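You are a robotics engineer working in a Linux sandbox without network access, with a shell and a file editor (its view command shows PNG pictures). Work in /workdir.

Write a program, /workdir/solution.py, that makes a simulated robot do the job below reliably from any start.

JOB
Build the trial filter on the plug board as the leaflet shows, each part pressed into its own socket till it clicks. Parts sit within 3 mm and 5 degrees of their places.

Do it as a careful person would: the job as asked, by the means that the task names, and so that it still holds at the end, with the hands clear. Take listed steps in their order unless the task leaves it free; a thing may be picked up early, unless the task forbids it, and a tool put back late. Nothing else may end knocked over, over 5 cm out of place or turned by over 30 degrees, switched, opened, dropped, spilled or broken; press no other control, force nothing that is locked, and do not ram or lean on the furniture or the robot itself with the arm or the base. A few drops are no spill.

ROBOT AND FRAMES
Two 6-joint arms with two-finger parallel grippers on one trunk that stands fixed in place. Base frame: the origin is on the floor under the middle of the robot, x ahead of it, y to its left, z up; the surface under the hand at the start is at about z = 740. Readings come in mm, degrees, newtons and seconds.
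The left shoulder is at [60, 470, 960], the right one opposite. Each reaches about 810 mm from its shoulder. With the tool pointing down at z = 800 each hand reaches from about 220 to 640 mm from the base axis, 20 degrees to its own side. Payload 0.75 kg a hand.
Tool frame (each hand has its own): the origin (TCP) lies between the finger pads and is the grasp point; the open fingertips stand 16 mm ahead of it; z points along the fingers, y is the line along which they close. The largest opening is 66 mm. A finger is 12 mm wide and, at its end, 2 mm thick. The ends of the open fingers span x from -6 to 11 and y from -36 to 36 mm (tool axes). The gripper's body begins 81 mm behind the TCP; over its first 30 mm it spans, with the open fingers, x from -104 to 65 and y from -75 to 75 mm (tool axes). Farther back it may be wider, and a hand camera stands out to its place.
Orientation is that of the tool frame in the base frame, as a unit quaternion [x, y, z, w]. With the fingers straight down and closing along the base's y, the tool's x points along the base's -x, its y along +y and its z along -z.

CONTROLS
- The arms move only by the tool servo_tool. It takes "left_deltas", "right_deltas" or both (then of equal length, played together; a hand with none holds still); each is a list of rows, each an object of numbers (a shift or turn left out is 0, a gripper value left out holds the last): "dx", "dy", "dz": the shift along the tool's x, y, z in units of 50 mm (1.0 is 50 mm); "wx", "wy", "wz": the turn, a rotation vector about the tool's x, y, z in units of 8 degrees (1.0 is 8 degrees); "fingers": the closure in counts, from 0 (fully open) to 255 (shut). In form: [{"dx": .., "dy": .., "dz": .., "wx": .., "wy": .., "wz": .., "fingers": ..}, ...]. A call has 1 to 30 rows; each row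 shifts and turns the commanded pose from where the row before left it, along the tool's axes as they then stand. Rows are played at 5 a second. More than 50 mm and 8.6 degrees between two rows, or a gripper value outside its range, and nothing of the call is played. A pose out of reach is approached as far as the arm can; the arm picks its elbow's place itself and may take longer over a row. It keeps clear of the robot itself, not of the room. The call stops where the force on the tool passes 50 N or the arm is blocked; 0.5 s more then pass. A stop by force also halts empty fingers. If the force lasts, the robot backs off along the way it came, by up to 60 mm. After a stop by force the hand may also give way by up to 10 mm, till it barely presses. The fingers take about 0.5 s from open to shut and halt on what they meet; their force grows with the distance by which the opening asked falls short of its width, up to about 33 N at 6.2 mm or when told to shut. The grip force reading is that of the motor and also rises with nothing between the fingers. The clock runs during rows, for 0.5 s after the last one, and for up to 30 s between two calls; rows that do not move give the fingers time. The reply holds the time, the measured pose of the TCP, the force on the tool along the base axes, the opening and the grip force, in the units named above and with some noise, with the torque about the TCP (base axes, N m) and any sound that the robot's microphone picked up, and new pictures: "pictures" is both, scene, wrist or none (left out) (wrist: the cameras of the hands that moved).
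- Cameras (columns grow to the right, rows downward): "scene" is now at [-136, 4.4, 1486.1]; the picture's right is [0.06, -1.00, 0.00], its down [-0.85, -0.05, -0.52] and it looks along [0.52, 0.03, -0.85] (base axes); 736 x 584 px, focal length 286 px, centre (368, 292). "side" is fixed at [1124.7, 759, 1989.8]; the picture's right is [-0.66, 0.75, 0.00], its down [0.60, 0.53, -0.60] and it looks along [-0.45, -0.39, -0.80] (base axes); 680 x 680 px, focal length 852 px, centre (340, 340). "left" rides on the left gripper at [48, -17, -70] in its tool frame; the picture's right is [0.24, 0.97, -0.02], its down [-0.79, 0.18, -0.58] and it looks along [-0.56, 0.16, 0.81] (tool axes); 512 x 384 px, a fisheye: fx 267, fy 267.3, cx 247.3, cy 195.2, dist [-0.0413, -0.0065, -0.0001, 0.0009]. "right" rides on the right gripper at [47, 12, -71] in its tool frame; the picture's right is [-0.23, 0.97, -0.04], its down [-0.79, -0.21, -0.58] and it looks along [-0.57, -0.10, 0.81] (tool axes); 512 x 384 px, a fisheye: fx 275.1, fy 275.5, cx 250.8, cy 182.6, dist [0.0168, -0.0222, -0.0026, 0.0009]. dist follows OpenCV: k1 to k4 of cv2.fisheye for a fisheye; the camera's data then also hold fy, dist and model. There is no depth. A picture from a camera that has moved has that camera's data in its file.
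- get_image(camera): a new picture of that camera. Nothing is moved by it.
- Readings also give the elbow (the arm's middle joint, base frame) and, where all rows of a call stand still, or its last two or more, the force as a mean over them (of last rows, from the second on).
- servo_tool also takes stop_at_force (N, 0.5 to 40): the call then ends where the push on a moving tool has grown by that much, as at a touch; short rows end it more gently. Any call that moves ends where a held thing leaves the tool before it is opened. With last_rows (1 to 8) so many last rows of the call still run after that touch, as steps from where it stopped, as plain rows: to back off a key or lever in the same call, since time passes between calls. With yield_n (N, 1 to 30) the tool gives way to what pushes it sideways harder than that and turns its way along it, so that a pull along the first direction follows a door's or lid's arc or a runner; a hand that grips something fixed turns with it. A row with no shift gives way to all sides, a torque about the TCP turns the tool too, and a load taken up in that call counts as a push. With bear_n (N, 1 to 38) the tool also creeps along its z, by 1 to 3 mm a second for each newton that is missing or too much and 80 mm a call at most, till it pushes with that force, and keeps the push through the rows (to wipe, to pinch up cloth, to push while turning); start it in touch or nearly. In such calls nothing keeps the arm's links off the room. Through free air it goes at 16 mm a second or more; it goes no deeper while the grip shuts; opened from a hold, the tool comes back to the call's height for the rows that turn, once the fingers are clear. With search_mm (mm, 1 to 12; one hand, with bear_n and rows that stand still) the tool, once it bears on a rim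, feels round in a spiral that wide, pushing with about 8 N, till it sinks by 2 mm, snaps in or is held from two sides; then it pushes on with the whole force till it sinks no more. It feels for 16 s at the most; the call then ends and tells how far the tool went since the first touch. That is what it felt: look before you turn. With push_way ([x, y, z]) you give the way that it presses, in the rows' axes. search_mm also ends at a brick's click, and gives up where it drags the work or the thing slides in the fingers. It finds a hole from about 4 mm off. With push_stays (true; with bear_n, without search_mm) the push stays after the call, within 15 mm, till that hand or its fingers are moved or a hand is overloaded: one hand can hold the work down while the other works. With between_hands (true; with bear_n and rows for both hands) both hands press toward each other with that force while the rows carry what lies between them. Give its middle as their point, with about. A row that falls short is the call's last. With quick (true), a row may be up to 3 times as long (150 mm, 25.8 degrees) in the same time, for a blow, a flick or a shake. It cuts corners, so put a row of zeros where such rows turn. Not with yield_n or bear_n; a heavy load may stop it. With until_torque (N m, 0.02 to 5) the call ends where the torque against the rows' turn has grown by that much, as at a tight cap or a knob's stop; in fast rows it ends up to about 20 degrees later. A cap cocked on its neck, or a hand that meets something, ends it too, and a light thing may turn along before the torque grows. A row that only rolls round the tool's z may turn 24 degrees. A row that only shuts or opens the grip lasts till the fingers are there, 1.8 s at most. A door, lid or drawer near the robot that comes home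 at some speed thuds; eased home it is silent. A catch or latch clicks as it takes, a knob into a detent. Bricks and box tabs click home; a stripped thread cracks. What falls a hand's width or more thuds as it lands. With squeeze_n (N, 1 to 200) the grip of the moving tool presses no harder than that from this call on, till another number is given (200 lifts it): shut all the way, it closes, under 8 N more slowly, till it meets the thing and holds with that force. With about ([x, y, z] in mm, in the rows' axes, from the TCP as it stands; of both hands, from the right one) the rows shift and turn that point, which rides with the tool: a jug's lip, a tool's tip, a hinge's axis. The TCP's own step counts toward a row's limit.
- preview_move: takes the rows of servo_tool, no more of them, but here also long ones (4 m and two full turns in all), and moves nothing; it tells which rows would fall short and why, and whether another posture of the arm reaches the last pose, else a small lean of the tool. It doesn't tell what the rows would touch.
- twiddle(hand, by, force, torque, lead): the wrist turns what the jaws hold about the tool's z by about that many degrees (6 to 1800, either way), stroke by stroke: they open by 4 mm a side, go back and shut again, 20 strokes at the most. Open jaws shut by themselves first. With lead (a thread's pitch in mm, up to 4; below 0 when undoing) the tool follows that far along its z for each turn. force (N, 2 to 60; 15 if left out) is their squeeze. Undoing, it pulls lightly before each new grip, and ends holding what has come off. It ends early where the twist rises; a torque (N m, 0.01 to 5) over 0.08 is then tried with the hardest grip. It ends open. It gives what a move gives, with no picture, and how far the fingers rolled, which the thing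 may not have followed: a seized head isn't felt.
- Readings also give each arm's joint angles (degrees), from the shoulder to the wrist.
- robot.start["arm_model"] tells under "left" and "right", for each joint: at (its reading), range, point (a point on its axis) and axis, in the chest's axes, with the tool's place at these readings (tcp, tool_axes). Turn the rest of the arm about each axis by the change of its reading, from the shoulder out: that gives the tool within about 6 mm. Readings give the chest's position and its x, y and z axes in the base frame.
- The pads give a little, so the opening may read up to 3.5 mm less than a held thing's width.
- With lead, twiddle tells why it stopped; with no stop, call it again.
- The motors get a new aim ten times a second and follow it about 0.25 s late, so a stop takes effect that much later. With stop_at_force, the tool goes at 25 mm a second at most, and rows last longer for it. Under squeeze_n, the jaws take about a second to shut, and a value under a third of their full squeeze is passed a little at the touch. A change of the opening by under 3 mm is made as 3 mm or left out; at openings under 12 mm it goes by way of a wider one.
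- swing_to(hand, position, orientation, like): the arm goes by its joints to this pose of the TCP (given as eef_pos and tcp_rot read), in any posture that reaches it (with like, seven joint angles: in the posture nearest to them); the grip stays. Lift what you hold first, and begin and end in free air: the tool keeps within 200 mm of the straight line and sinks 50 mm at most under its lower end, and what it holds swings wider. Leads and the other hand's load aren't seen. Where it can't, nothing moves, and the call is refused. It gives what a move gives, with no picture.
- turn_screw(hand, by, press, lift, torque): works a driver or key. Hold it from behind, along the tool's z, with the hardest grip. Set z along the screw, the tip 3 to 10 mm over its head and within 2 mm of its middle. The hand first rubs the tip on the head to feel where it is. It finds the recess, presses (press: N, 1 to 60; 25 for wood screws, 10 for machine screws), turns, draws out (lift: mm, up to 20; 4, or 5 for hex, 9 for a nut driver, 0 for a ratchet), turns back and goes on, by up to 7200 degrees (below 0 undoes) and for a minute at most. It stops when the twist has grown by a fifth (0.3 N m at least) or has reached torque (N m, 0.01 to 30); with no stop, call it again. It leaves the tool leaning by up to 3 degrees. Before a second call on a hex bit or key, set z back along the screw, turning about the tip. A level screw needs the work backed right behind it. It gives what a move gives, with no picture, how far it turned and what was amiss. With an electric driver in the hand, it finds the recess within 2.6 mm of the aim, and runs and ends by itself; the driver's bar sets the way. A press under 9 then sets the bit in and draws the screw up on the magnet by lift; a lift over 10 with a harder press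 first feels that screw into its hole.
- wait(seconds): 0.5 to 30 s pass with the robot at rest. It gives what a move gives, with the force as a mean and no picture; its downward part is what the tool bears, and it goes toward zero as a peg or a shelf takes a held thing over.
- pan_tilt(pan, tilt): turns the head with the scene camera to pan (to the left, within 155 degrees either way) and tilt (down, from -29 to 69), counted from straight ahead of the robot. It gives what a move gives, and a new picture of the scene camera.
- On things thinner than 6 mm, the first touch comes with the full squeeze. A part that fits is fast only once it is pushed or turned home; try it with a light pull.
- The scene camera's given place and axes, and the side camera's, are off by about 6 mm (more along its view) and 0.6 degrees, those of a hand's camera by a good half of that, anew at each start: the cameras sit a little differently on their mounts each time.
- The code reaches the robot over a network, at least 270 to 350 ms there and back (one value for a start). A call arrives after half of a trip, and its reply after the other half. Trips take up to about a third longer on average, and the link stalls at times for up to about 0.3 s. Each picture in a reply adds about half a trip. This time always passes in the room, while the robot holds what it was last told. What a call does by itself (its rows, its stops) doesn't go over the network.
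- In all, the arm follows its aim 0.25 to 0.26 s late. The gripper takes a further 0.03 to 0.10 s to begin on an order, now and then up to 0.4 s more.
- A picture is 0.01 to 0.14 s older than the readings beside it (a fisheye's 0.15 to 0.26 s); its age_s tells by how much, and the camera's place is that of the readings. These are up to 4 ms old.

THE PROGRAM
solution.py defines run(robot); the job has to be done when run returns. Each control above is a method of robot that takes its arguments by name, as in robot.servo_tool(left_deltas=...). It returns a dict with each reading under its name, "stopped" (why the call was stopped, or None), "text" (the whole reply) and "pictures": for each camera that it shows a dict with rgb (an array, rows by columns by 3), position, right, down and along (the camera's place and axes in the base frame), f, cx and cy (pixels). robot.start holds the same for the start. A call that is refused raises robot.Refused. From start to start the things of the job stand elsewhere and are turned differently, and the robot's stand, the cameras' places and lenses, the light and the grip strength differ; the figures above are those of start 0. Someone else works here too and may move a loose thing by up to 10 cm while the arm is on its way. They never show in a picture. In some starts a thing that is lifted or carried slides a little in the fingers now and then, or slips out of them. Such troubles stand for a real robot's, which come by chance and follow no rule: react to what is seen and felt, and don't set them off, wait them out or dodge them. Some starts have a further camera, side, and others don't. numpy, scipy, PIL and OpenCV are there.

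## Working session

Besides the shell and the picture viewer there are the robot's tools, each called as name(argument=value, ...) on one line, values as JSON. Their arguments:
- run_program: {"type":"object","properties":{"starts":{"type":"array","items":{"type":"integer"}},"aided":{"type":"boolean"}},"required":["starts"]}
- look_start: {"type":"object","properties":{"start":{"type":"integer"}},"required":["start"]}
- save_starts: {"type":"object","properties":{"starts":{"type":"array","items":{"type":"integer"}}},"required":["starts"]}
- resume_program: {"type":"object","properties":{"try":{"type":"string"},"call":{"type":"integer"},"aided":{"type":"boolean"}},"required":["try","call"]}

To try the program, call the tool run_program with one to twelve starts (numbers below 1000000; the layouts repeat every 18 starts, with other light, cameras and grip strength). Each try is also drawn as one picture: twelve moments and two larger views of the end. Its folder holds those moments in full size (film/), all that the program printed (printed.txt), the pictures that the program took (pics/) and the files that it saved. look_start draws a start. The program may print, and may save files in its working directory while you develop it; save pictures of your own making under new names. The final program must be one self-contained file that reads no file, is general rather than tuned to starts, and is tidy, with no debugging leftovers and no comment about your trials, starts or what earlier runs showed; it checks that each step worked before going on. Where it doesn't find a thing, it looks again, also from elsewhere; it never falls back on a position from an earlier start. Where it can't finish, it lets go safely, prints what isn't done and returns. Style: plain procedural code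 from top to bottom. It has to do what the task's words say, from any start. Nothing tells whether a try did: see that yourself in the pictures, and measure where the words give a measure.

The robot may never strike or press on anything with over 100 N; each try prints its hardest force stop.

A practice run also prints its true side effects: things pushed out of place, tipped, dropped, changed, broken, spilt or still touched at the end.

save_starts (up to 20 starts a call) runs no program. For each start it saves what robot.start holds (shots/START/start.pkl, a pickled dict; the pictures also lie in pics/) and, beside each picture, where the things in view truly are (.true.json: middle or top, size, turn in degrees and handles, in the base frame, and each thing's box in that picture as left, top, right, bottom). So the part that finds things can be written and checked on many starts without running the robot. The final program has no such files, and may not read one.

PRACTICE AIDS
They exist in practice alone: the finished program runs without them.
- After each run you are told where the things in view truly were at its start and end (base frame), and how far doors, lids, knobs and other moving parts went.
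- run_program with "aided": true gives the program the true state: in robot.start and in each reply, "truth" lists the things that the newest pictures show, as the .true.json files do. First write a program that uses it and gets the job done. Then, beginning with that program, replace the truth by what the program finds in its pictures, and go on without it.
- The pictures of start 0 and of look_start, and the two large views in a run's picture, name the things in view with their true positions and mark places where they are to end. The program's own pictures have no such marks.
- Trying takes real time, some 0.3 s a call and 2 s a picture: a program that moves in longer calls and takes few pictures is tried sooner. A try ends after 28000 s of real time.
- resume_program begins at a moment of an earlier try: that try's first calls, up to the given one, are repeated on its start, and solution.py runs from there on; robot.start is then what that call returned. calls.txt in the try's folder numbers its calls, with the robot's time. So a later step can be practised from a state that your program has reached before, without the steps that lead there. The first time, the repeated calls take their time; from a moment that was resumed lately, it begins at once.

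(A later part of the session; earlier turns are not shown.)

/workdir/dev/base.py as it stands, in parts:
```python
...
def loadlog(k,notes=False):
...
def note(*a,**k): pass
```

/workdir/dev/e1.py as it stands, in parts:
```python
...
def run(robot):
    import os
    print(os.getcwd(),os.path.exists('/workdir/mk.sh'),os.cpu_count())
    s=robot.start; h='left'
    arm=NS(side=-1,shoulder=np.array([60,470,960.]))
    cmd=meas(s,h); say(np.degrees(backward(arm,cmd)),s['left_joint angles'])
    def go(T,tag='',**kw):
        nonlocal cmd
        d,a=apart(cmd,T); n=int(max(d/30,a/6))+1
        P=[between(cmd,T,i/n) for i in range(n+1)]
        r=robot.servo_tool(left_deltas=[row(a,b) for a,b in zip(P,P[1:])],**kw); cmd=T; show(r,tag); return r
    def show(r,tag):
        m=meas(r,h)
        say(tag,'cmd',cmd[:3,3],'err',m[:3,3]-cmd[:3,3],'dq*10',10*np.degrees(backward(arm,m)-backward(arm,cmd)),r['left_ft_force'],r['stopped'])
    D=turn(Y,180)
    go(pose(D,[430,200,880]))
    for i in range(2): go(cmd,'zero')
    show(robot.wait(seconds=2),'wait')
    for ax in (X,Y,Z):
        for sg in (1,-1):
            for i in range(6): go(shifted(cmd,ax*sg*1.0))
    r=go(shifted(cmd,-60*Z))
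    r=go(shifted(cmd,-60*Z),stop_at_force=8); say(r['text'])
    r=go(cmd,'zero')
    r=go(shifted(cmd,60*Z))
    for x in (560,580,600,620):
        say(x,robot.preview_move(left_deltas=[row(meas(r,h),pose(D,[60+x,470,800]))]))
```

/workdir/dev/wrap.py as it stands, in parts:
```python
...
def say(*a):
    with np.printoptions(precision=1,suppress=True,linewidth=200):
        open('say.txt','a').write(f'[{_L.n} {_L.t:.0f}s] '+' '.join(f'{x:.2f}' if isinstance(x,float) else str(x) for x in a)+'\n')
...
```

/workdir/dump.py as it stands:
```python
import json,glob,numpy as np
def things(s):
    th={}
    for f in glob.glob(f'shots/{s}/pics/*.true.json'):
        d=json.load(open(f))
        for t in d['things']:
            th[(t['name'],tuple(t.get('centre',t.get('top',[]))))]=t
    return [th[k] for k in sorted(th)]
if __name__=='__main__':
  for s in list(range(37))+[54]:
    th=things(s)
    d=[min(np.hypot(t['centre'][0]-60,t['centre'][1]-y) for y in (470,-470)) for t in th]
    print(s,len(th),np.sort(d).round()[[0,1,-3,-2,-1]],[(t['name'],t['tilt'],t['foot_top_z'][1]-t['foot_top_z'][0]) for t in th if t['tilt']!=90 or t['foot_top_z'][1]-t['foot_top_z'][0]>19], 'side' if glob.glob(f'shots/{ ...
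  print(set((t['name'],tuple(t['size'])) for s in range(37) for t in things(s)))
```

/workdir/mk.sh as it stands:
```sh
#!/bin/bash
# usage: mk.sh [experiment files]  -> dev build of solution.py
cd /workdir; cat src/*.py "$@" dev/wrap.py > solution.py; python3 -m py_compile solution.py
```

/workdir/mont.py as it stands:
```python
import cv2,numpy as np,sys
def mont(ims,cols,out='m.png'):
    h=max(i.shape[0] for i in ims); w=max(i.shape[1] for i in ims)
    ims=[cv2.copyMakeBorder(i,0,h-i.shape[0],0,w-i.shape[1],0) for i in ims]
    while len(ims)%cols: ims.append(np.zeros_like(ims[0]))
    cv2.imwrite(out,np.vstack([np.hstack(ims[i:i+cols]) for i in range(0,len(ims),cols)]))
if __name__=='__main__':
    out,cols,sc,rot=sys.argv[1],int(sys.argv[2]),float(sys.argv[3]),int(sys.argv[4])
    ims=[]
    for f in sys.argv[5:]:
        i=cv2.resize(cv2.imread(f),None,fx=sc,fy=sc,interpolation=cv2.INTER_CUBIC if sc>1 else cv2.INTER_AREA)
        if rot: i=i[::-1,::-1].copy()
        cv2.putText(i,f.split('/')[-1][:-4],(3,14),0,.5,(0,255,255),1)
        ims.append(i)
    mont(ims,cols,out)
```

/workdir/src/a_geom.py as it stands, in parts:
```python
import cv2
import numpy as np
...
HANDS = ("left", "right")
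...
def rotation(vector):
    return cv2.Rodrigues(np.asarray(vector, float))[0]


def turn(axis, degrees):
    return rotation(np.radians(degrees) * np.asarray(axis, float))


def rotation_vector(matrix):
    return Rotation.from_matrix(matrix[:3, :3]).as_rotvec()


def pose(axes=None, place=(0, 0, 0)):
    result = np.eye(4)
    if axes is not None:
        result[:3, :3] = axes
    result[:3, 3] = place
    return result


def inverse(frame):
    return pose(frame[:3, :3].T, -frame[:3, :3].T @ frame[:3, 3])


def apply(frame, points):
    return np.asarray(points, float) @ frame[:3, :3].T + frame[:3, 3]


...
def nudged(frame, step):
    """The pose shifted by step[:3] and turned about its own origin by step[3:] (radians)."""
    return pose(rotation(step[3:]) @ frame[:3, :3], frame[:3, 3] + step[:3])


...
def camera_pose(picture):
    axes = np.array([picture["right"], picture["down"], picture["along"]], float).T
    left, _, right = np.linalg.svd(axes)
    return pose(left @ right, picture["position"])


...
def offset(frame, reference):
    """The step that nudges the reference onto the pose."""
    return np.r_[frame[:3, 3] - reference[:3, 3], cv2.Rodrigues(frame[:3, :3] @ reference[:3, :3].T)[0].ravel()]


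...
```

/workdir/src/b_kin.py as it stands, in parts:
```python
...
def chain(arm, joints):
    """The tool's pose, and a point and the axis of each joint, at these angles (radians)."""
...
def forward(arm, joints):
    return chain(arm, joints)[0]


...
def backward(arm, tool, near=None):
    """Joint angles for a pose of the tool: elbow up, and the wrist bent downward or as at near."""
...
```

View /workdir/m.png

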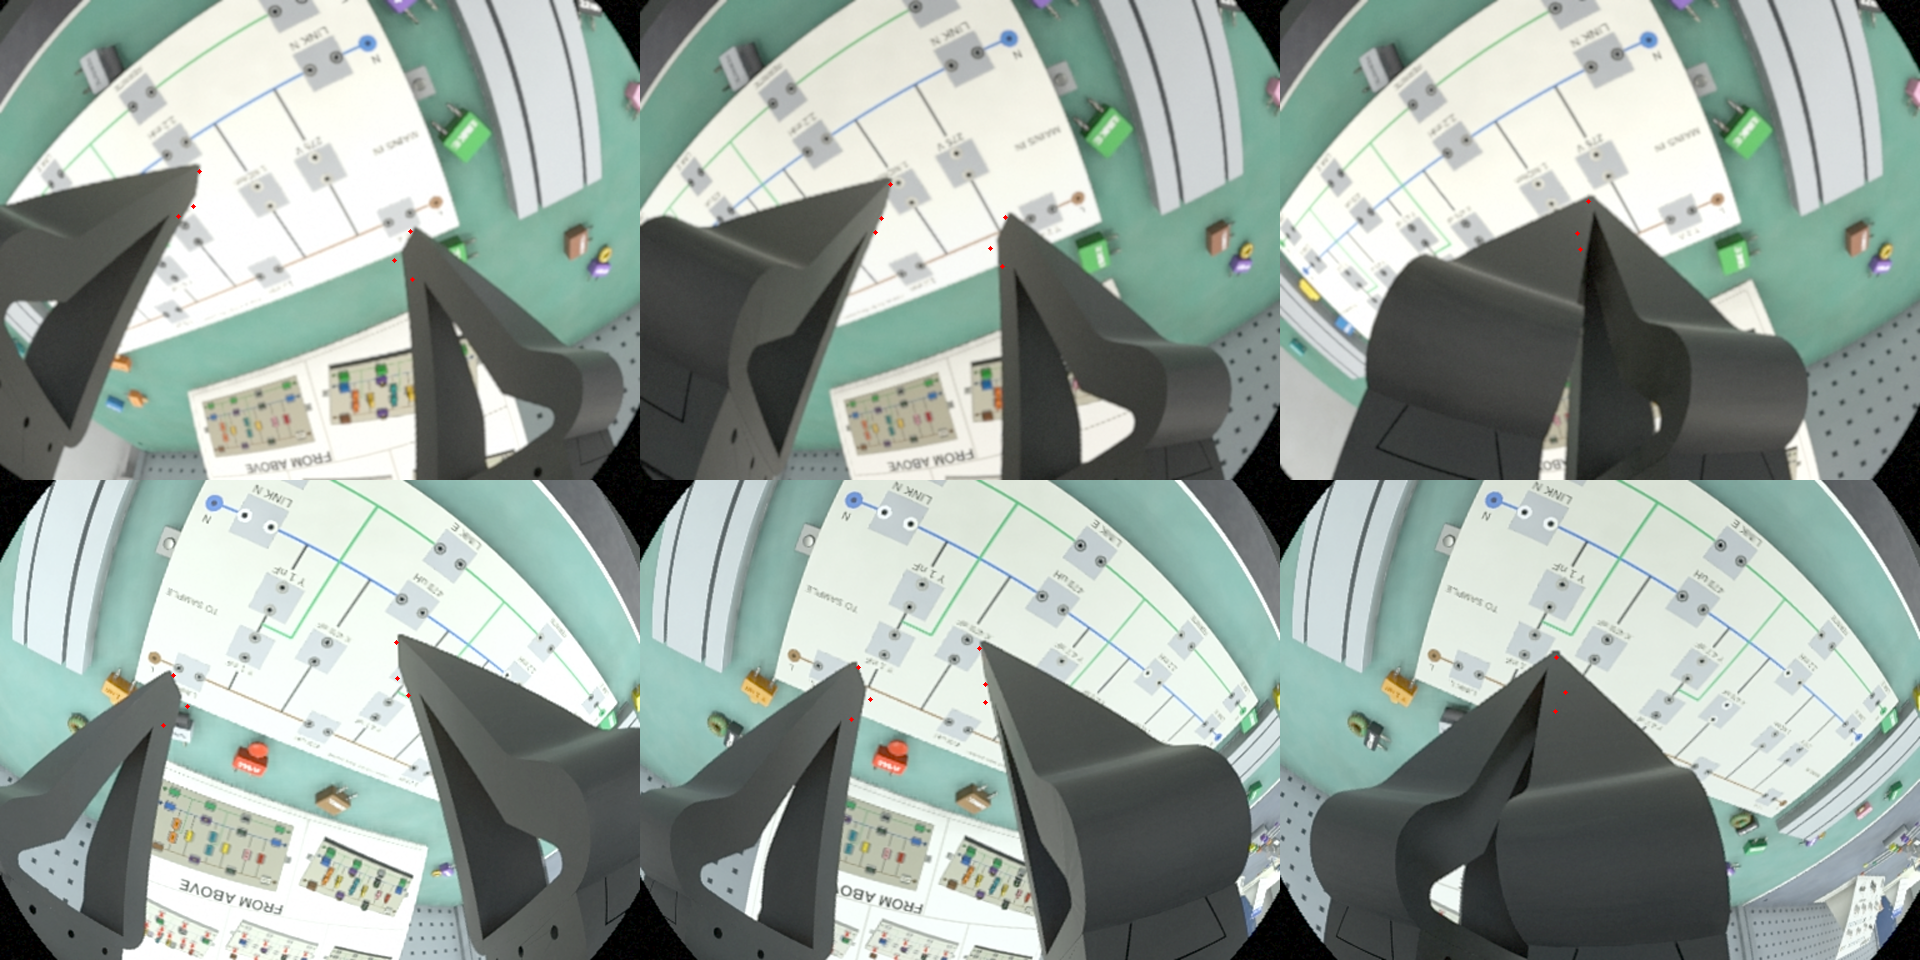

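```bash
cd /workdir && sed -i 's/^import cv2$/from types import SimpleNamespace\n\nimport cv2/' src/a_geom.py && cat >> src/b_kin.py <<'E'


def read_tool(reply, name):
    return pose(Rotation.from_quat(reply[name + "_tcp_rot"]).as_matrix(), reply[name + "_eef_pos"])


def new_arm(start, name):
    """An arm: base maps its readings to the board's frame, zero holds its joints' offsets."""
    model = start["arm_model"][name]
    shoulder = np.array(start["chest position"]) + np.array(model["point"][1]) @ np.array(start["chest axes"])
    arm = SimpleNamespace(name=name, side=np.sign(model["axis"][0][2]), shoulder=shoulder,
                          base=np.eye(4), zero=np.zeros(6), views=[], gap=start[name + "_finger_gap"],
                          lens=start["pictures"][name], part=None, adrift=True)
    tool = read_tool(start, name)
    arm.joints = arm.aim = backward(arm, tool)
    arm.mount = arm.stated_mount = inverse(tool) @ camera_pose(arm.lens)
    arm.stated_base = arm.base
    return arm


def tool_at(arm, joints=None):
    """The tool's true pose in the board's frame, at these readings or the latest ones."""
    return arm.base @ forward(arm, (arm.joints if joints is None else joints) + arm.zero)


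def joints_for(arm, tool):
    return backward(arm, inverse(arm.base) @ tool) - arm.zero


def levers(points, axes, place):
    """How a frame at a place shifts and turns for turns about these axes (6 x n)."""
    return np.hstack([np.cross(axes, place - points), axes]).T


def joint_levers(arm, joints, place):
    _, points, axes = chain(arm, joints + arm.zero)
    return levers(apply(arm.base, points), axes @ arm.base[:3, :3].T, place)


def calibrate(arm, rounds):
    """Fits the arm's base, its joints' offsets and its camera's mount to all its views of the board."""
    prior = 1 / np.r_[15, 15, 15, np.radians([0.4, 0.4, 3]),
                      np.radians([0.01, 0.5, 0.5, 2.5, 2.5, 4]), 3, 3, 3, np.radians([0.4, 0.4, 0.4])] ** 2
    for _ in range(rounds):
        hub = pose(place=arm.shoulder)
        known = np.diag(prior)
        pull = -prior * np.r_[offset(arm.base @ hub, arm.stated_base @ hub), arm.zero,
                              offset(arm.mount, arm.stated_mount)]
        for joints, seen, scatter in arm.views:
            tool = tool_at(arm, joints)
            camera = tool @ arm.mount
            by_joints = joint_levers(arm, joints, camera[:3, 3])
            slope = np.hstack([np.eye(6, 3), levers(apply(arm.base, arm.shoulder), np.eye(3), camera[:3, 3]),
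                               by_joints, np.kron(np.eye(2), tool[:3, :3])])
            weight = np.linalg.inv(scatter + by_joints @ by_joints.T * np.radians(0.035) ** 2)
            miss = offset(seen, camera)
            if len(arm.views) > 7:
                weight = weight / (1 + miss @ weight @ miss / 30)
            known += slope.T @ weight @ slope
            pull += slope.T @ weight @ miss
        step = np.linalg.solve(known, pull)
        arm.base = nudged(arm.base @ hub, step[:6]) @ inverse(hub)
        arm.zero = arm.zero + step[6:12]
        arm.mount = nudged(arm.mount, step[12:])
    arm.unsure = np.linalg.inv(known)
E
cat > dev/e3.py <<'E'
def row(a,b):
    d=inverse(a)@b; w=np.degrees(rotation_vector(d))/8; t=d[:3,3]/50
    return dict(zip(('dx','dy','dz','wx','wy','wz'),map(float,[*t,*w])))
def run(robot):
    s=robot.start
    A=[new_arm(s,h) for h in HANDS]
    def upd(r):
        for a in A: a.joints=backward(a,read_tool(r,a.name)); a.raw=np.delete(r[a.name+'_joint angles'],2)
    def play(paths,**kw):
        d={}
        for a,P in paths:
            T=[forward(a,q) for q in [a.aim]+list(P)]; d[a.name+'_deltas']=[row(x,y) for x,y in zip(T,T[1:])]; a.aim=P[-1]
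        r=robot.servo_tool(**d,quick=True,**kw); upd(r)
        for a,P in paths: note('aim',h=a.name,P=np.array(P),q=a.joints,raw=a.raw)
        if r['stopped']: say(r['stopped'])
        return r
    def ease(a,q,n): return [a.aim+(q-a.aim)*(.5-.5*np.cos(np.pi*(i+1)/n)) for i in range(n)]
    D=turn(Y,180)
    for a in A:
        T=pose(D,[430,-a.side*330,950]); upd(robot.swing_to(hand=a.name,position=T[:3,3].tolist(),orientation=[0,1,0,0])); a.aim=backward(a,T)
    rng=np.random.default_rng(1)
    W=np.radians([.17,.62,.55,.1,.33,.3])
    def show(tag,Q):
        say(tag,*[x for a,q in zip(A,Q) for x in (np.degrees(a.joints-q)*10,forward(a,a.joints)[:3,3]-forward(a,q)[:3,3],'|')])
    for k in range(12):
        Q=[backward(a,pose(turn(Y,rng.uniform(-20,0))@turn(Z,rng.uniform(-40,40))@D,[rng.uniform(350,580),-a.side*rng.uniform(250,450),rng.uniform(850,900)])) for a in A]
        if k%3==2:
            play([(a,ease(a,q,12)+[q+W*m for m in (3,-3,2.5,-2.2,2,-1.8,1.6,-1.4,1.2,-1,0,0)]) for a,q in zip(A,Q)]); show('dith',Q); continue
        play([(a,ease(a,q+W*np.sign(q-a.joints),12)+[q+W*np.sign(q-a.joints)]*2) for a,q in zip(A,Q)]); show('move',Q)
        play([(a,[a.aim]) for a in A]); show('wait',Q)
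        for it in range(3):
            N=[]
            for a,q in zip(A,Q):
                e=q-a.joints; lead=a.aim-a.joints
                N.append(np.where(abs(e)<np.radians(.05),a.aim,np.where(lead*np.sign(e)>.5*W,a.aim+e,q+np.sign(e)*W*.9)))
            play([(a,[n]*3) for a,n in zip(A,N)]); show('corr',Q)
    q0=[a.aim for a in A]
    for t in list(range(1,9))+list(range(7,-9,-1)):
        play([(a,[q+np.radians(.25*t)*np.array([1,-1,1,1,1,1])]*2) for a,q in zip(A,q0)]); show('ramp',[a.aim for a in A])
E
./mk.sh dev/e3.py
```

```text
(no output)
```

run_program(starts=[1])

```text
start 1: the program ran to its end; ended at 124 s after 70 calls; force stops 0; side effects: none; picture: runs/006_start1/film.png
truly, at the start (base frame, mm): fuse plug middle [522.0, -448.0, 756.0], turned 65.0 degrees; large choke middle [693.0, -242.0, 756.0], turned -5.0 degrees; small choke middle [680.0, 361.0, 756.0], turned 72.0 degrees; line link middle [604.0, 51.0, 756.0], turned 78.0 degrees; neutral link middle [333.0, -251.0, 756.0], turned -164.0 degrees; large choke middle [560.0, 247.0, 756.0], turned -10.0 degrees; small choke middle [527.0, 440.0, 756.0], turned -133.0 degrees; neutral link middle [372.0, -306.0, 775.0], turned -174.0 degrees; earth link middle [591.0, 330.0, 756.0], turned 123.0 degrees; ferrite plug middle [612.0, -146.0, 756.0], turned -71.0 degrees; earth link middle [354.0, 504.0, 756.0], turned -119.0 degrees; earth link middle [298.0, 260.0, 756.0], turned 84.0 degrees; varistor plug middle [604.0, -62.0, 756.0], turned -84.0 degrees; resistor plug middle [420.0, 481.0, 756.0], turned 5.0 degrees; film capacitor middle [287.0, -311.0, 756.0], turned 11.0 degrees; film capacitor middle [233.0, 285.0, 756.0], turned 167.0 degrees
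truly, at the end (base frame, mm): fuse plug middle [522.0, -448.0, 756.0], turned 65.0 degrees; large choke middle [693.0, -242.0, 756.0], turned -5.0 degrees; small choke middle [680.0, 361.0, 756.0], turned 72.0 degrees; line link middle [604.0, 51.0, 756.0], turned 78.0 degrees; neutral link middle [333.0, -251.0, 756.0], turned -164.0 degrees; large choke middle [560.0, 247.0, 756.0], turned -10.0 degrees; small choke middle [527.0, 440.0, 756.0], turned -133.0 degrees; neutral link middle [372.0, -306.0, 775.0], turned -174.0 degrees; earth link middle [591.0, 330.0, 756.0], turned 123.0 degrees; ferrite plug middle [612.0, -146.0, 756.0], turned -71.0 degrees; earth link middle [354.0, 504.0, 756.0], turned -119.0 degrees; earth link middle [298.0, 260.0, 756.0], turned 84.0 degrees; varistor plug middle [604.0, -62.0, 756.0], turned -84.0 degrees; resistor plug middle [420.0, 481.0, 756.0], turned 5.0 degrees; film capacitor middle [287.0, -311.0, 756.0], turned 11.0 degrees; film capacitor middle [233.0, 285.0, 756.0], turned 167.0 degrees
calls 70 pics 4 real 81s cpu 1s
```

```bash
cd /workdir && cat runs/006*/say.txt | cut -d']' -f2- | tr -s ' '
```

```text
 move [-0.5 8.2 7.4 0.4 -2.1 3.7] [-5.8 0.8 -7.8] | [ 1.2 8. 4.4 -2.5 0.4 2.1] [-4.5 -1.2 -7.6] |
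 wait [-0.5 8.2 7.4 0.4 -2.1 3.7] [-5.8 0.8 -7.8] | [ 1.2 8. 4.4 -2.5 0.4 2.1] [-4.5 -1.2 -7.6] |
 corr [ 0.2 -1.2 4. 0.1 0.8 -1.4] [-2.9 0.2 -1.2] | [-0.8 7.8 2.3 -1.1 -2.3 -1.1] [-2. -1.4 -6.4] |
 corr [ 0.6 4.5 0.7 -0.3 -4. 2. ] [ 0.1 -0.3 -2.6] | [ 1.2 6. -0.2 0. 2.3 4.5] [-1.9 0.2 -4.2] |
 corr [ 0.7 4.4 -3.9 -2.6 0.1 3.6] [ 1.9 -0. -0.7] | [1.1 0.6 0.6 1. 1. 3.6] [-1.1 0.6 -0.8] |
 move [ 0.9 7.7 4.4 -0.6 -1.5 3. ] [-3.7 0.2 -6.9] | [-0.4 6.9 0.9 -0.1 2. -2.1] [-2. -1.5 -5.6] |
 wait [ 0.9 7.7 4.4 -0.6 -1.5 3. ] [-3.7 0.2 -6.9] | [-0.4 6.9 0.9 -0.1 2. -2.1] [-2. -1.5 -5.6] |
 corr [-1.3 7. 2.3 2.6 -0.4 -7. ] [-2.5 0.6 -5.6] | [ 1.9 6.7 -4.5 -1.9 2.5 6.9] [ 0.5 1.2 -2.8] |
 corr [-1.1 6.4 -3.5 3. 2.5 -2.6] [ 0.4 -0.1 -2.7] | [ 1.2 7. 0.9 0.6 1.3 -0.9] [-2.4 -0.1 -5.6] |
 corr [ 1.6 -2.1 8.6 -3.2 -4.8 4.2] [-3.6 0.4 -2.4] | [-0.8 3.9 -3.3 1.2 0.4 0. ] [ 1.3 0.3 -1.3] |
 dith [ 2. 12.5 3.4 0.4 0.3 1.4] [ -3.7 -1.2 -10.4] | [ 0.8 9.8 10.6 -0.5 -2. 2.5] [ -6.2 -3. -11.8] |
 move [ 0.1 7. 1.1 0.1 -3.2 -3.3] [-0.6 -0. -5.8] | [-0.8 6.1 4.6 -0.2 -4. 0.8] [-2.4 -1.4 -6.6] |
 wait [ 0.1 7. 1.1 0.1 -3.2 -3.3] [-0.6 -0. -5.8] | [-0.8 6.1 4.6 -0.2 -4. 0.8] [-2.4 -1.4 -6.6] |
 corr [ 0.4 6.6 1.1 -0.7 -1.5 3.5] [-1.1 0.1 -5.6] | [-0.1 6.5 -0.7 -1.5 -2.4 0.8] [ 0.2 -0.4 -4.5] |
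 corr [ 0.5 6.3 -1.7 0.7 4.1 1.6] [-1.3 -0.3 -4.2] | [-0.8 6.2 6. 3.6 0.8 -7.4] [-5.2 -1.1 -7.3] |
 corr [-0.6 7.2 1.1 0.9 2.5 -3.2] [-2.5 0.7 -6.2] | [ 2.1 5.1 4.7 -3. -4.2 5.3] [-2.6 -0. -5.9] |
 move [ 0.6 9.3 1.8 -1.4 -0.6 1.1] [-1.9 0.7 -8.3] | [-0.1 7.2 3.4 -0.3 1.4 1. ] [-2.9 -1.5 -8.2] |
 wait [ 0.6 9.3 1.8 -1.4 -0.6 1.1] [-1.9 0.7 -8.3] | [-0.1 7.2 3.4 -0.3 1.4 1. ] [-2.9 -1.5 -8.2] |
 corr [ 0.3 9.2 -0.4 -0.7 4.2 0.2] [-2.2 0.9 -7.3] | [ 0.6 7.6 0.1 -2.1 -2.4 -2. ] [-0.1 -0.1 -6.5] |
 corr [-1.1 9.1 -4.1 0.7 -0.2 -1.6] [ 1.4 0.2 -5.2] | [ 0.2 8.1 -2.5 0.8 1. 5.3] [-0.2 0.4 -5.8] |
 corr [-1.2 -1.7 8. 0.3 -5.5 -1.3] [-2. 1.7 -2.5] | [ 0.5 5.2 3.4 -0.2 1. 1.5] [-2.7 -0.8 -6.4] |
 dith [-3.3 11.2 2.4 1. 2.5 -2.6] [-4.2 2.5 -7.7] | [-2.4 16.9 2.4 -1.1 -0. -1.5] [ -4. -2.7 -15.7] |
 move [ 0.8 10.2 -2. 0.1 4.7 -0.2] [-1.7 -0.3 -7.2] | [-1.3 13.8 7.4 1.5 1.1 1.3] [ -6.3 -1.6 -14.6] |
 wait [ 0.8 10.2 -2. 0.1 4.7 -0.2] [-1.7 -0.3 -7.2] | [-1.3 13.8 7.4 1.5 1.1 1.3] [ -6.3 -1.6 -14.6] |
 corr [-1.2 10.3 5.9 0.2 -3.6 -1.8] [ -3.5 1.5 -10.9] | [-0.1 1.5 4.7 -0.2 -1.7 -2.4] [-2.3 -0.5 -3.6] |
 corr [ 1.7 7.3 0. -0.3 6.7 0.8] [-3.3 -0.5 -6.2] | [ 0.1 -0. -4.9 -0.1 5.8 -2.4] [1. 0.1 2.2] |
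 corr [ 0.3 -0.7 0.5 -0.4 -1.1 0.3] [ 0.1 -0.2 0.3] | [-0.1 -0.7 4. 0.3 0.8 3.3] [-2.5 -0.4 -1.7] |
 move [-0.1 10.2 2. -1.8 1.4 4.1] [ -2.8 1.5 -10.3] | [ 0.6 8.6 0.6 -1.4 1.6 3.1] [-1.9 -0. -8.1] |
 wait [-0.1 10.2 2. -1.8 1.4 4.1] [ -2.8 1.5 -10.3] | [ 0.6 8.6 0.6 -1.4 1.6 3.1] [-1.9 -0. -8.1] |
 corr [ 0.6 10.3 0.6 -0.5 -5.1 1.9] [-0.3 -0.4 -9.1] | [-1.3 8.6 0.6 3.8 -3.3 -7.8] [-0.3 -0.2 -7.6] |
 corr [-0.5 10.1 -1.1 -0.1 1.5 -3.2] [-1.2 0.9 -8.6] | [ 1.3 8.5 0.3 -4.7 -0.2 4.7] [-1.1 -0.1 -7.6] |
 corr [-1.4 -1.2 10.2 0.2 -7.3 -0.4] [-2.8 2. -4.1] | [ 1.6 2.5 -0.6 -3.3 3.1 4.9] [-1. 0.5 -2.2] |
 dith [ 2.7 13.3 6.8 -1.3 -4.1 3.2] [ -4.4 -0.3 -14.9] | [ 5.7 10.1 5.7 -0.1 3.9 2.8] [-7.3 -0.5 -9.2] |
 move [ 2.7 17.5 6. -1.7 -4.2 7.3] [ -5.5 1.4 -16. ] | [-0.9 7.5 3.4 1.7 -0.5 -0.8] [-2.6 -1.2 -7.8] |
 wait [ 2.7 17.5 6. -1.7 -4.2 7.3] [ -5.5 1.4 -16. ] | [-0.9 7.5 3.4 1.7 -0.5 -0.8] [-2.6 -1.2 -7.8] |
 corr [ 0.8 0.4 0.9 0.4 2.8 -1.5] [-1.7 0.2 -0.8] | [ 1.6 7.5 -0.8 0.3 3.1 4.4] [-1.9 0.7 -5.8] |
 corr [-0.8 -1.2 -0.9 1.1 1.2 1. ] [0.5 0.1 1.3] | [ 2. 7.6 5.4 -1.5 2.2 1.3] [-5. -0.6 -9. ] |
 corr [-0.3 10.2 -0.4 0.7 -1. -1.1] [-1. 0.6 -7.6] | [-1.3 3.1 -0.3 -0.2 -1.1 -3.8] [ 0.5 -1. -2.3] |
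 move [ 2.6 8.8 3. -0.3 3.7 2.8] [-4.4 -1.3 -9.3] | [-1.5 12.5 5.4 -1. -1.2 -2.5] [-5.5 -1.5 -9.7] |
 wait [ 2.6 8.8 3. -0.3 3.7 2.8] [-4.4 -1.3 -9.3] | [-1.5 12.5 5.4 -1. -1.2 -2.5] [-5.5 -1.5 -9.7] |
 corr [-0.4 7. 5.2 -0.1 -4.9 -1.4] [-1.9 0.8 -8.6] | [-1.8 0.6 0.9 4. 2.5 -4.5] [-1.5 -0.4 -1. ] |
 corr [-1.6 7.2 -4.8 0.4 1.3 2.7] [ 1.4 1. -3.8] | [ 0.6 -0.3 -0.2 -2. -1.1 4.7] [0.6 0. 0.3] |
 corr [-0.4 1.5 10.4 2.6 -3.8 -1.5] [-4.5 0.5 -6.6] | [-2.5 -2.7 0.4 2.3 2.8 -5.1] [-0.7 -1.1 1.1] |
 dith [ 1.9 6.8 3.6 -3.7 0.9 4.2] [-3.5 0.5 -6. ] | [ 0.6 8.9 2.7 -2.7 -1.1 2.6] [-2.6 -0.8 -7.3] |
 ramp [ 1.5 9.2 0.9 -3.3 3.4 1.5] [-2.9 0.6 -6.3] | [-1.8 11.4 0.2 2.1 0.7 -3.2] [-2. -1.4 -8. ] |
 ramp [ 1.3 11.7 2.7 -2.3 1.6 2.9] [-3.8 0.7 -8.6] | [-2.1 14.3 -0.7 -1.6 -1. -3.7] [-1. -2. -9.3] |
 ramp [ 1.1 14.2 0.6 -0.4 2.4 1. ] [-3.2 0.2 -9.1] | [-1.7 16.6 1. -0.3 -3.8 -0.2] [ -1.7 -1.6 -11.4] |
 ramp [ 2.2 15.5 -0.1 2.8 3. -0.9] [-3.4 -1.1 -9.5] | [-3.9 18.6 -0.2 3. -1.2 -3.5] [ -2. -2.6 -12.4] |
 ramp [ 1.8 15.3 1.4 -0.4 0.4 -0.8] [-3.3 -0.2 -9.9] | [-1.1 20.9 0.5 -2.6 -4.7 0.6] [ -1.8 -1.7 -13.8] |
 ramp [-0.6 14.7 2.8 -2. -2.7 1.3] [-2.7 1.5 -9.9] | [-2.2 20.3 -1.1 -0.6 -1.1 -1.9] [ -1.7 -2.1 -12.9] |
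 ramp [-1.2 16.6 1.7 1.6 -3.6 -1.2] [ -2.1 0.9 -10.4] | [-2.1 21. -1.8 0.3 -3.5 -5.4] [ -0.7 -1.5 -12.8] |
 ramp [ 1.7 15.7 0.3 -0.5 1. 1.2] [-2.8 -0.1 -9.4] | [-0.6 20.5 -1.7 -0.4 -2.3 0.4] [ -1.2 -0.8 -12.5] |
 ramp [ 3.9 13.8 1.7 -2.6 2.9 3.1] [-4.2 -0.6 -9.1] | [ 2.2 18.4 0.3 -1.2 1.2 4.4] [ -3.7 0.1 -12.4] |
 ramp [ 3.6 10.7 5.7 -1.5 3.2 6.1] [-6.5 -0.1 -9.3] | [ 4.5 15.4 3.8 1.4 2.1 1.9] [ -6.3 1.5 -12.3] |
 ramp [ 3.2 8.6 7.3 -1.1 3.6 3.6] [-7.4 0.2 -9. ] | [-0.3 13.5 5.9 4. 0.6 -2.6] [ -6.3 -1.2 -12. ] |
 ramp [ 4.6 6.2 9.6 -3.5 4. 7.3] [-8.6 0.2 -8.6] | [-0.1 10.6 6.7 4.5 3.4 -2.3] [ -7.3 -1.3 -10.8] |
 ramp [ 1.9 2.8 11. -1. 1.1 4.4] [-8. 1. -7.2] | [ 1.7 7.8 6.8 -0.7 3.1 4.2] [-6.7 -0.9 -8.9] |
 ramp [ 1.8 1.3 9.4 1.7 4.1 -1. ] [-7.8 0.5 -5.8] | [ 1.2 5.3 6.9 1.3 3.3 -1.7] [-6.5 -0.8 -7.4] |
 ramp [ 1.4 -1.5 8.9 3.6 3.9 0.2] [-7.2 0.1 -3.9] | [ 1.2 3. 7.5 5.5 2.1 -3.9] [-6.5 0.2 -6.1] |
 ramp [ 3.4 -1.3 10.3 -2.5 0.2 5.9] [-6.7 -0. -4.3] | [ 3.4 0.6 8.7 -2.5 2.3 3.8] [-6.7 -0. -5. ] |
 ramp [3.9 0.5 6.3 0.8 4.7 6.8] [-6.1 -1.1 -3.9] | [ 1.6 -0.1 7.7 0.6 4. 1.7] [-6.4 -0.6 -4.2] |
 ramp [2.4 0.5 5.7 1.9 5.1 2.8] [-5.7 -0.6 -3.6] | [ 2.5 -0.7 7.1 3.2 3.8 2.6] [-6.2 0.7 -3.6] |
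 ramp [ 1.4 1.4 7. -1.6 0.3 4.9] [-4.8 0.5 -4.4] | [ 0.7 0.9 6.6 2.5 5.1 -1.4] [-6.2 -0.7 -4.5] |
 ramp [ 2. -0.5 7.6 -1. 1.4 3.2] [-5.4 0.1 -3.7] | [ 0.4 -0.5 6.3 6.9 3.7 -2.8] [-5.6 0.1 -3.4] |
 ramp [ 0. 0.3 5.4 3.9 4.8 -3.1] [-5.3 0.3 -3.4] | [ 1.2 -0. 5.7 2.2 5.7 -0.2] [-5.7 -0.4 -3.5] |
 ramp [ 2.9 -1.8 7.6 -4.7 1.2 7.7] [-5.1 0.2 -2.8] | [ 2.9 0.6 5.5 -3.3 4.8 5.3] [-5.3 -0.1 -3.7] |
 ramp [ 4.7 -0. 8.4 -2.1 3.4 8.4] [-6.8 -1.1 -4.5] | [1.4 2.1 4.3 1.4 6.5 1.2] [-5.4 -0.2 -4.4] |
 ramp [3.7 1.2 7.4 0.8 4.1 3.6] [-6.6 -1.2 -4.9] | [ 0.1 -0.1 6.2 5.6 3.7 -5.7] [-5.4 -0.3 -3.7] |
```

```bash
cd /workdir && cat > dev/e4.py <<'E'
def row(a,b):
    d=inverse(a)@b; w=np.degrees(rotation_vector(d))/8; t=d[:3,3]/50
    return dict(zip(('dx','dy','dz','wx','wy','wz'),map(float,[*t,*w])))
def run(robot):
    s=robot.start
    D=turn(Y,180); T=pose(D,[500,470,900])
    robot.swing_to(hand='left',position=T[:3,3].tolist(),orientation=[0,1,0,0])
    def test(tag,step,n=8,still=1,**kw):
        nonlocal T
        E=[]
        for i in range(n):
            N=nudged(T,np.r_[step[:3],np.radians(step[3:])]); r=robot.servo_tool(left_deltas=[row(T,N)]+[{'dx':0}]*still,**kw); T=N
            o=offset(read_tool(r,'left'),T); E.append(np.r_[o[:3],np.degrees(o[3:])*10])
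        E=np.array(E); say(tag,'y',E[:,1],'rx',E[:,3],'rz',E[:,5])
    test('y2',np.array([0,2,0,0,0,0.]))
    test('y2 quick',np.array([0,2,0,0,0,0.]),quick=True)
    test('y2 still0',np.array([0,2,0,0,0,0.]),still=0)
    test('y2 still4',np.array([0,2,0,0,0,0.]),still=4)
    test('y.3',np.array([0,.3,0,0,0,0.]),n=12)
    test('y.01',np.array([0,.01,0,0,0,0.]))
    test('zero',np.zeros(6))
    test('y-10',np.array([0,-10,0,0,0,0.]))
    test('rz.5',np.array([0,0,0,0,0,.5]))
    test('rz.1',np.array([0,0,0,0,0,.1]))
    test('y2 saf',np.array([0,2,0,0,0,0.]),stop_at_force=35)
E
./mk.sh dev/e4.py
```

```text
(no output)
```

run_program(starts=[1])

```text
start 1: the program ran to its end; ended at 114 s after 93 calls; force stops 0; side effects: none; picture: runs/007_start1/film.png
truly, at the start (base frame, mm): fuse plug middle [522.0, -448.0, 756.0], turned 65.0 degrees; large choke middle [693.0, -242.0, 756.0], turned -5.0 degrees; small choke middle [680.0, 361.0, 756.0], turned 72.0 degrees; line link middle [604.0, 51.0, 756.0], turned 78.0 degrees; neutral link middle [333.0, -251.0, 756.0], turned -164.0 degrees; large choke middle [560.0, 247.0, 756.0], turned -10.0 degrees; small choke middle [527.0, 440.0, 756.0], turned -133.0 degrees; neutral link middle [372.0, -306.0, 775.0], turned -174.0 degrees; earth link middle [591.0, 330.0, 756.0], turned 123.0 degrees; ferrite plug middle [612.0, -146.0, 756.0], turned -71.0 degrees; earth link middle [354.0, 504.0, 756.0], turned -119.0 degrees; earth link middle [298.0, 260.0, 756.0], turned 84.0 degrees; varistor plug middle [604.0, -62.0, 756.0], turned -84.0 degrees; resistor plug middle [420.0, 481.0, 756.0], turned 5.0 degrees; film capacitor middle [287.0, -311.0, 756.0], turned 11.0 degrees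; film capacitor middle [233.0, 285.0, 756.0], turned 167.0 degrees
truly, at the end (base frame, mm): fuse plug middle [522.0, -448.0, 756.0], turned 65.0 degrees; large choke middle [693.0, -242.0, 756.0], turned -5.0 degrees; small choke middle [680.0, 361.0, 756.0], turned 72.0 degrees; line link middle [604.0, 51.0, 756.0], turned 78.0 degrees; neutral link middle [333.0, -251.0, 756.0], turned -164.0 degrees; large choke middle [560.0, 247.0, 756.0], turned -10.0 degrees; small choke middle [527.0, 440.0, 756.0], turned -133.0 degrees; neutral link middle [372.0, -306.0, 775.0], turned -174.0 degrees; earth link middle [591.0, 330.0, 756.0], turned 123.0 degrees; ferrite plug middle [612.0, -146.0, 756.0], turned -71.0 degrees; earth link middle [354.0, 504.0, 756.0], turned -119.0 degrees; earth link middle [298.0, 260.0, 756.0], turned 84.0 degrees; varistor plug middle [604.0, -62.0, 756.0], turned -84.0 degrees; resistor plug middle [420.0, 481.0, 756.0], turned 5.0 degrees; film capacitor middle [287.0, -311.0, 756.0], turned 11.0 degrees; film capacitor middle [233.0, 285.0, 756.0], turned 167.0 degrees
calls 93 pics 4 real 75s cpu 1s
```

```bash
cd /workdir && cat runs/007*/say.txt | tr -s ' '
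```

```text
[9 11s] y2 y [-1.5 -0.4 -0.4 -0.2 -1.7 -1.5 -1.5 -1.5] rx [ 0. -0. -0. -0. -0. 0. 0. -1.1] rz [ 0. 1.1 1.1 1.1 1.1 0. 0. -0. ]
[17 21s] y2 quick y [-1.9 -0.8 -1. -0.5 -1.1 -1.6 -0.9 -0.6] rx [-1.1 -1.1 -1.1 -1.1 -1.1 -1.1 -1.1 -1.1] rz [ 1.1 1.1 1.1 -0. -0. -0. -0. 1.1]
[25 29s] y2 still0 y [-0.9 -1.2 -1.3 -1.8 -1.8 -1.9 -2.2 -1.4] rx [-1.1 -2.3 -2.3 -2.3 -2.3 -2.3 -2.3 -2.3] rz [ 1.1 1.1 -0. -0. -0. -0. -0. 1.1]
[33 43s] y2 still4 y [-1.5 -1.5 -1.2 -1.8 -1. -0.5 -1.1 -0.6] rx [-2.3 -2.3 -2.3 -2.3 -2.3 -2.3 -2.3 -2.3] rz [ 1.1 -0. -0. -0. -0. 1.1 1.1 1.1]
[45 57s] y.3 y [-0.5 -0.5 -0.8 -1.1 -1. -1.3 -1.2 0.1 -0.2 -0.5 -0.8 -0.9] rx [-2.3 -2.3 -2.3 -2.3 -2.3 -2.3 -2.3 -2.3 -2.3 -2.3 -2.3 -2.3] rz [ 1.1 1.1 1.1 1.1 1.1 1.1 -0. -0. -0. -0. -0. -0. ]
[53 66s] y.01 y [-0.9 -0.9 -0.9 -0.9 -0.9 -1. -1. -1. ] rx [-2.3 -2.3 -2.3 -2.3 -2.3 -2.3 -2.3 -2.3] rz [-0. -0. -0. -0. -0. -0. -0. -0.]
[61 76s] zero y [-1. -1. -1. -1. -1. -1. -1. -1.] rx [-2.3 -2.3 -2.3 -2.3 -2.3 -2.3 -2.3 -2.3] rz [-0. -0. -0. -0. -0. -0. -0. -0.]
[69 85s] y-10 y [1.9 2.7 2.5 2.1 1.7 1.4 1.2 0.9] rx [-2.3 -2.3 -2.3 -1.1 -1.1 0. 0. 1.1] rz [-0. -0. -1.1 -0. -0. 0. -1.1 0. ]
[77 95s] rz.5 y [0.9 0.9 0.9 1. 1. 1. 0.9 0.9] rx [1.1 1. 0.9 0.8 0.7 0.6 0.5 0.4] rz [-1.6 -2. -2.4 -2.8 -4.4 -3.6 -0.6 -2.2]
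[85 104s] rz.1 y [0.9 0.9 0.9 0.9 0.9 0.9 0.9 0.9] rx [0.4 0.3 0.3 0.3 0.3 0.3 0.3 0.2] rz [-3.2 -0.7 -1.7 -2.7 -3.7 -0.1 -1.1 -2.1]
[93 114s] y2 saf y [-1. -0.4 -0.1 -1.1 -0.9 -0.9 -1. -1.1] rx [0.2 0.2 0.2 0.2 0.2 0.2 0.2 0.1] rz [-2.1 -2.1 -2.1 -2.1 -1. -1. -1. -2.1]
```

```bash
cd /workdir && cat > dev/t8.py <<'E'
from base import *
L=loadlog(7); a=new_arm(L[0][3],'left'); T=pose(turn(Y,180),[500,470,900]); E=[]
for e in L[2:]:
    r=e[2]['left_deltas'][0]; T=T@pose(rotation(np.radians(8)*np.array([r['wx'],r['wy'],r['wz']])),50*np.array([r['dx'],r['dy'],r['dz']]))
    q=backward(a,read_tool(e[3],'left')); P=e[3]['left_eef_pos']
    E.append(np.r_[np.degrees(backward(a,T)),np.delete(e[3]['left_joint angles'],2),np.degrees(np.arctan2(470-P[1],P[0]-60)),e[3]['left_ft_force'],e[3]['left_moment']])
E=np.array(E)
try:
    import matplotlib; matplotlib.use('Agg'); import matplotlib.pyplot as plt
    fig,ax=plt.subplots(6,2,figsize=(16,11))
    for j in range(6): ax[j,0].plot(E[:,j],'.-'); ax[j,0].plot(E[:,6+j],'.-')
    L=[e[3] for e in loadlog(6,True) if e[1]=='note' and e[3]['h']=='left'][-25:]
    for j in range(6): ax[j,1].plot([np.degrees(d['P'][-1][j]) for d in L],'.-'); ax[j,1].plot([d['raw'][j] for d in L],'.-'); ax[j,1].plot([np.degrees(d['q'][j]) for d in L],'.')
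    plt.tight_layout(); plt.savefig('m.png',dpi=80)
except ImportError as e: print(e)
E
python3 dev/t8.py; pip list 2>/dev/null | tr -s ' ' | tr '\n' ';' | cut -c1-900; which gcc
```

```text
No module named 'matplotlib'which: no gcc in (/usr/local/sbin:/usr/local/bin:/usr/sbin:/usr/bin:/sbin:/bin)
```

View /workdir/m.png

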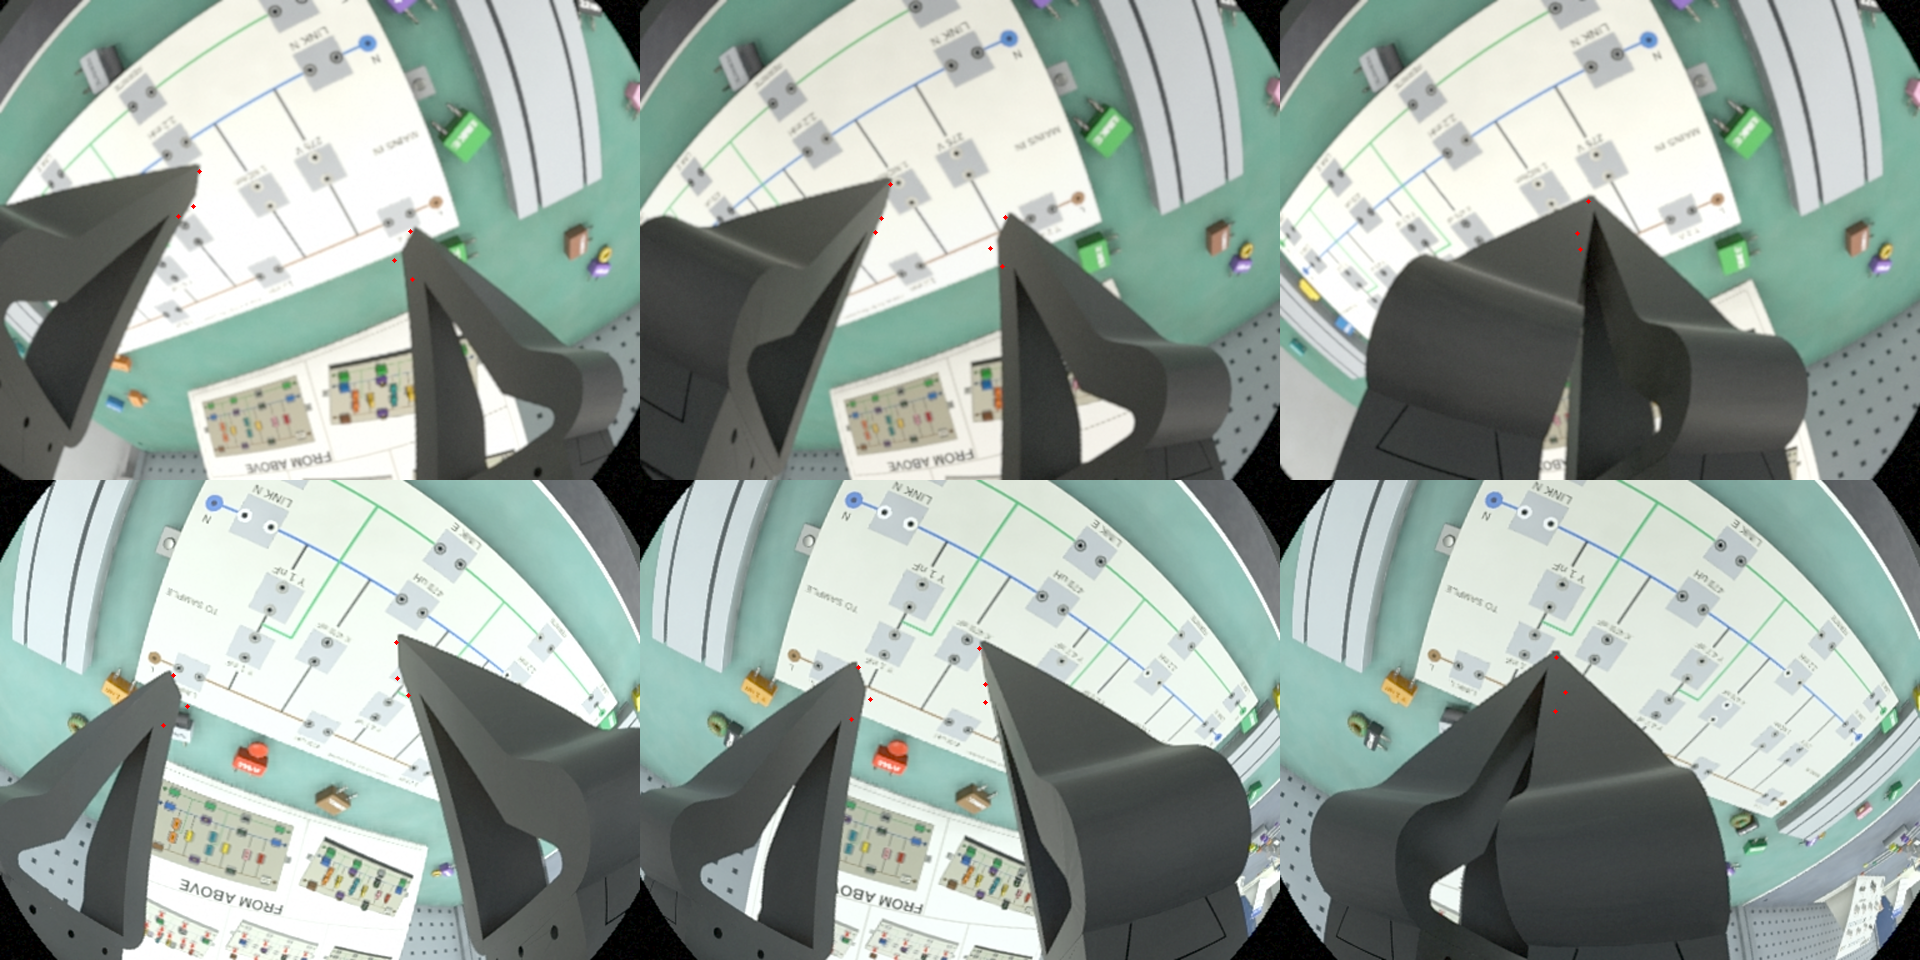

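```bash
cd /workdir && cat >> dev/base.py <<'E'
def plot(curves,title='',w=600,h=150):
    im=np.full((h,w,3),255,np.uint8); lo=min(np.min(c) for c in curves); hi=max(np.max(c) for c in curves)+1e-9
    for c,col in zip(curves,[(200,0,0),(0,0,220),(0,150,0),(0,0,0),(200,0,200),(0,160,200)]):
        P=np.c_[np.linspace(5,w-5,len(c)),h-5-(np.array(c)-lo)/(hi-lo)*(h-20)].astype(np.int32)
        cv2.polylines(im,[P],False,col,1,cv2.LINE_AA)
        for p in P: cv2.circle(im,tuple(p.tolist()),2,col,-1)
    cv2.putText(im,f'{title} {lo:.2f}..{hi:.2f}',(3,11),0,.4,(0,0,0),1); cv2.rectangle(im,(0,0),(w-1,h-1),(0,0,0)); return im
E
python3 - <<'E'
s=open('/workdir/dev/t8.py').read(); s=s[:s.index('try:')]+'''
L=[e[3] for e in loadlog(6,True) if e[1]=='note' and e[3]['h']=='left'][-25:]
ims=[]
for j in range(6):
    ims+=[plot([E[:,j]-E[:,6+j]],f'err{j}'),plot([[np.degrees(d['P'][-1][j]) for d in L],[d['raw'][j] for d in L]],f'ramp{j}')]
mont(ims,2)
print(E[:44,12]); print(E[:44,0]); print(E[66:84,11],E[66:84,5])
print([float(d['raw'][3]) for d in L])
'''
open('/workdir/dev/t8.py','w').write(s)
E
python3 dev/t8.py
```

```text
[-0.07 -0.47 -0.74 -1.02 -1.09 -1.38 -1.64 -1.9  -2.12 -2.52 -2.76 -3.09 -3.27 -3.47 -3.82 -4.13 -4.35 -4.58 -4.83 -5.02 -5.29 -5.54 -5.75 -6.11 -6.36 -6.62
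 -6.93 -7.11 -7.47 -7.79 -7.96 -8.29 -8.35 -8.37 -8.37 -8.37 -8.42 -8.42 -8.48 -8.67 -8.67 -8.67 -8.67 -8.7 ]
[-0.25 -0.51 -0.77 -1.03 -1.29 -1.55 -1.81 -2.07 -2.33 -2.59 -2.85 -3.11 -3.37 -3.63 -3.89 -4.15 -4.41 -4.67 -4.93 -5.19 -5.45 -5.7  -5.96 -6.22 -6.48 -6.73
 -6.99 -7.25 -7.5  -7.76 -8.02 -8.27 -8.31 -8.35 -8.39 -8.42 -8.46 -8.5  -8.54 -8.58 -8.62 -8.65 -8.69 -8.73]
[0.  1.4 1.8 2.3 2.7 3.3 3.6 4.1 4.8 5.2 5.2 5.6 5.6 5.6 5.6 6.  6.  6. ] [0.31 1.62 2.12 2.62 3.12 3.62 4.12 4.62 5.12 5.62 5.72 5.82 5.92 6.02 6.12 6.22 6.32 6.42]
[-5.5, -5.3, -5.0, -4.4, -4.0, -4.0, -3.9, -3.4, -3.4, -3.8, -3.8, -4.0, -4.5, -4.5, -4.6, -4.6, -5.5, -5.5, -5.6, -6.1, -6.2, -6.1, -7.1, -7.1, -7.2]
```

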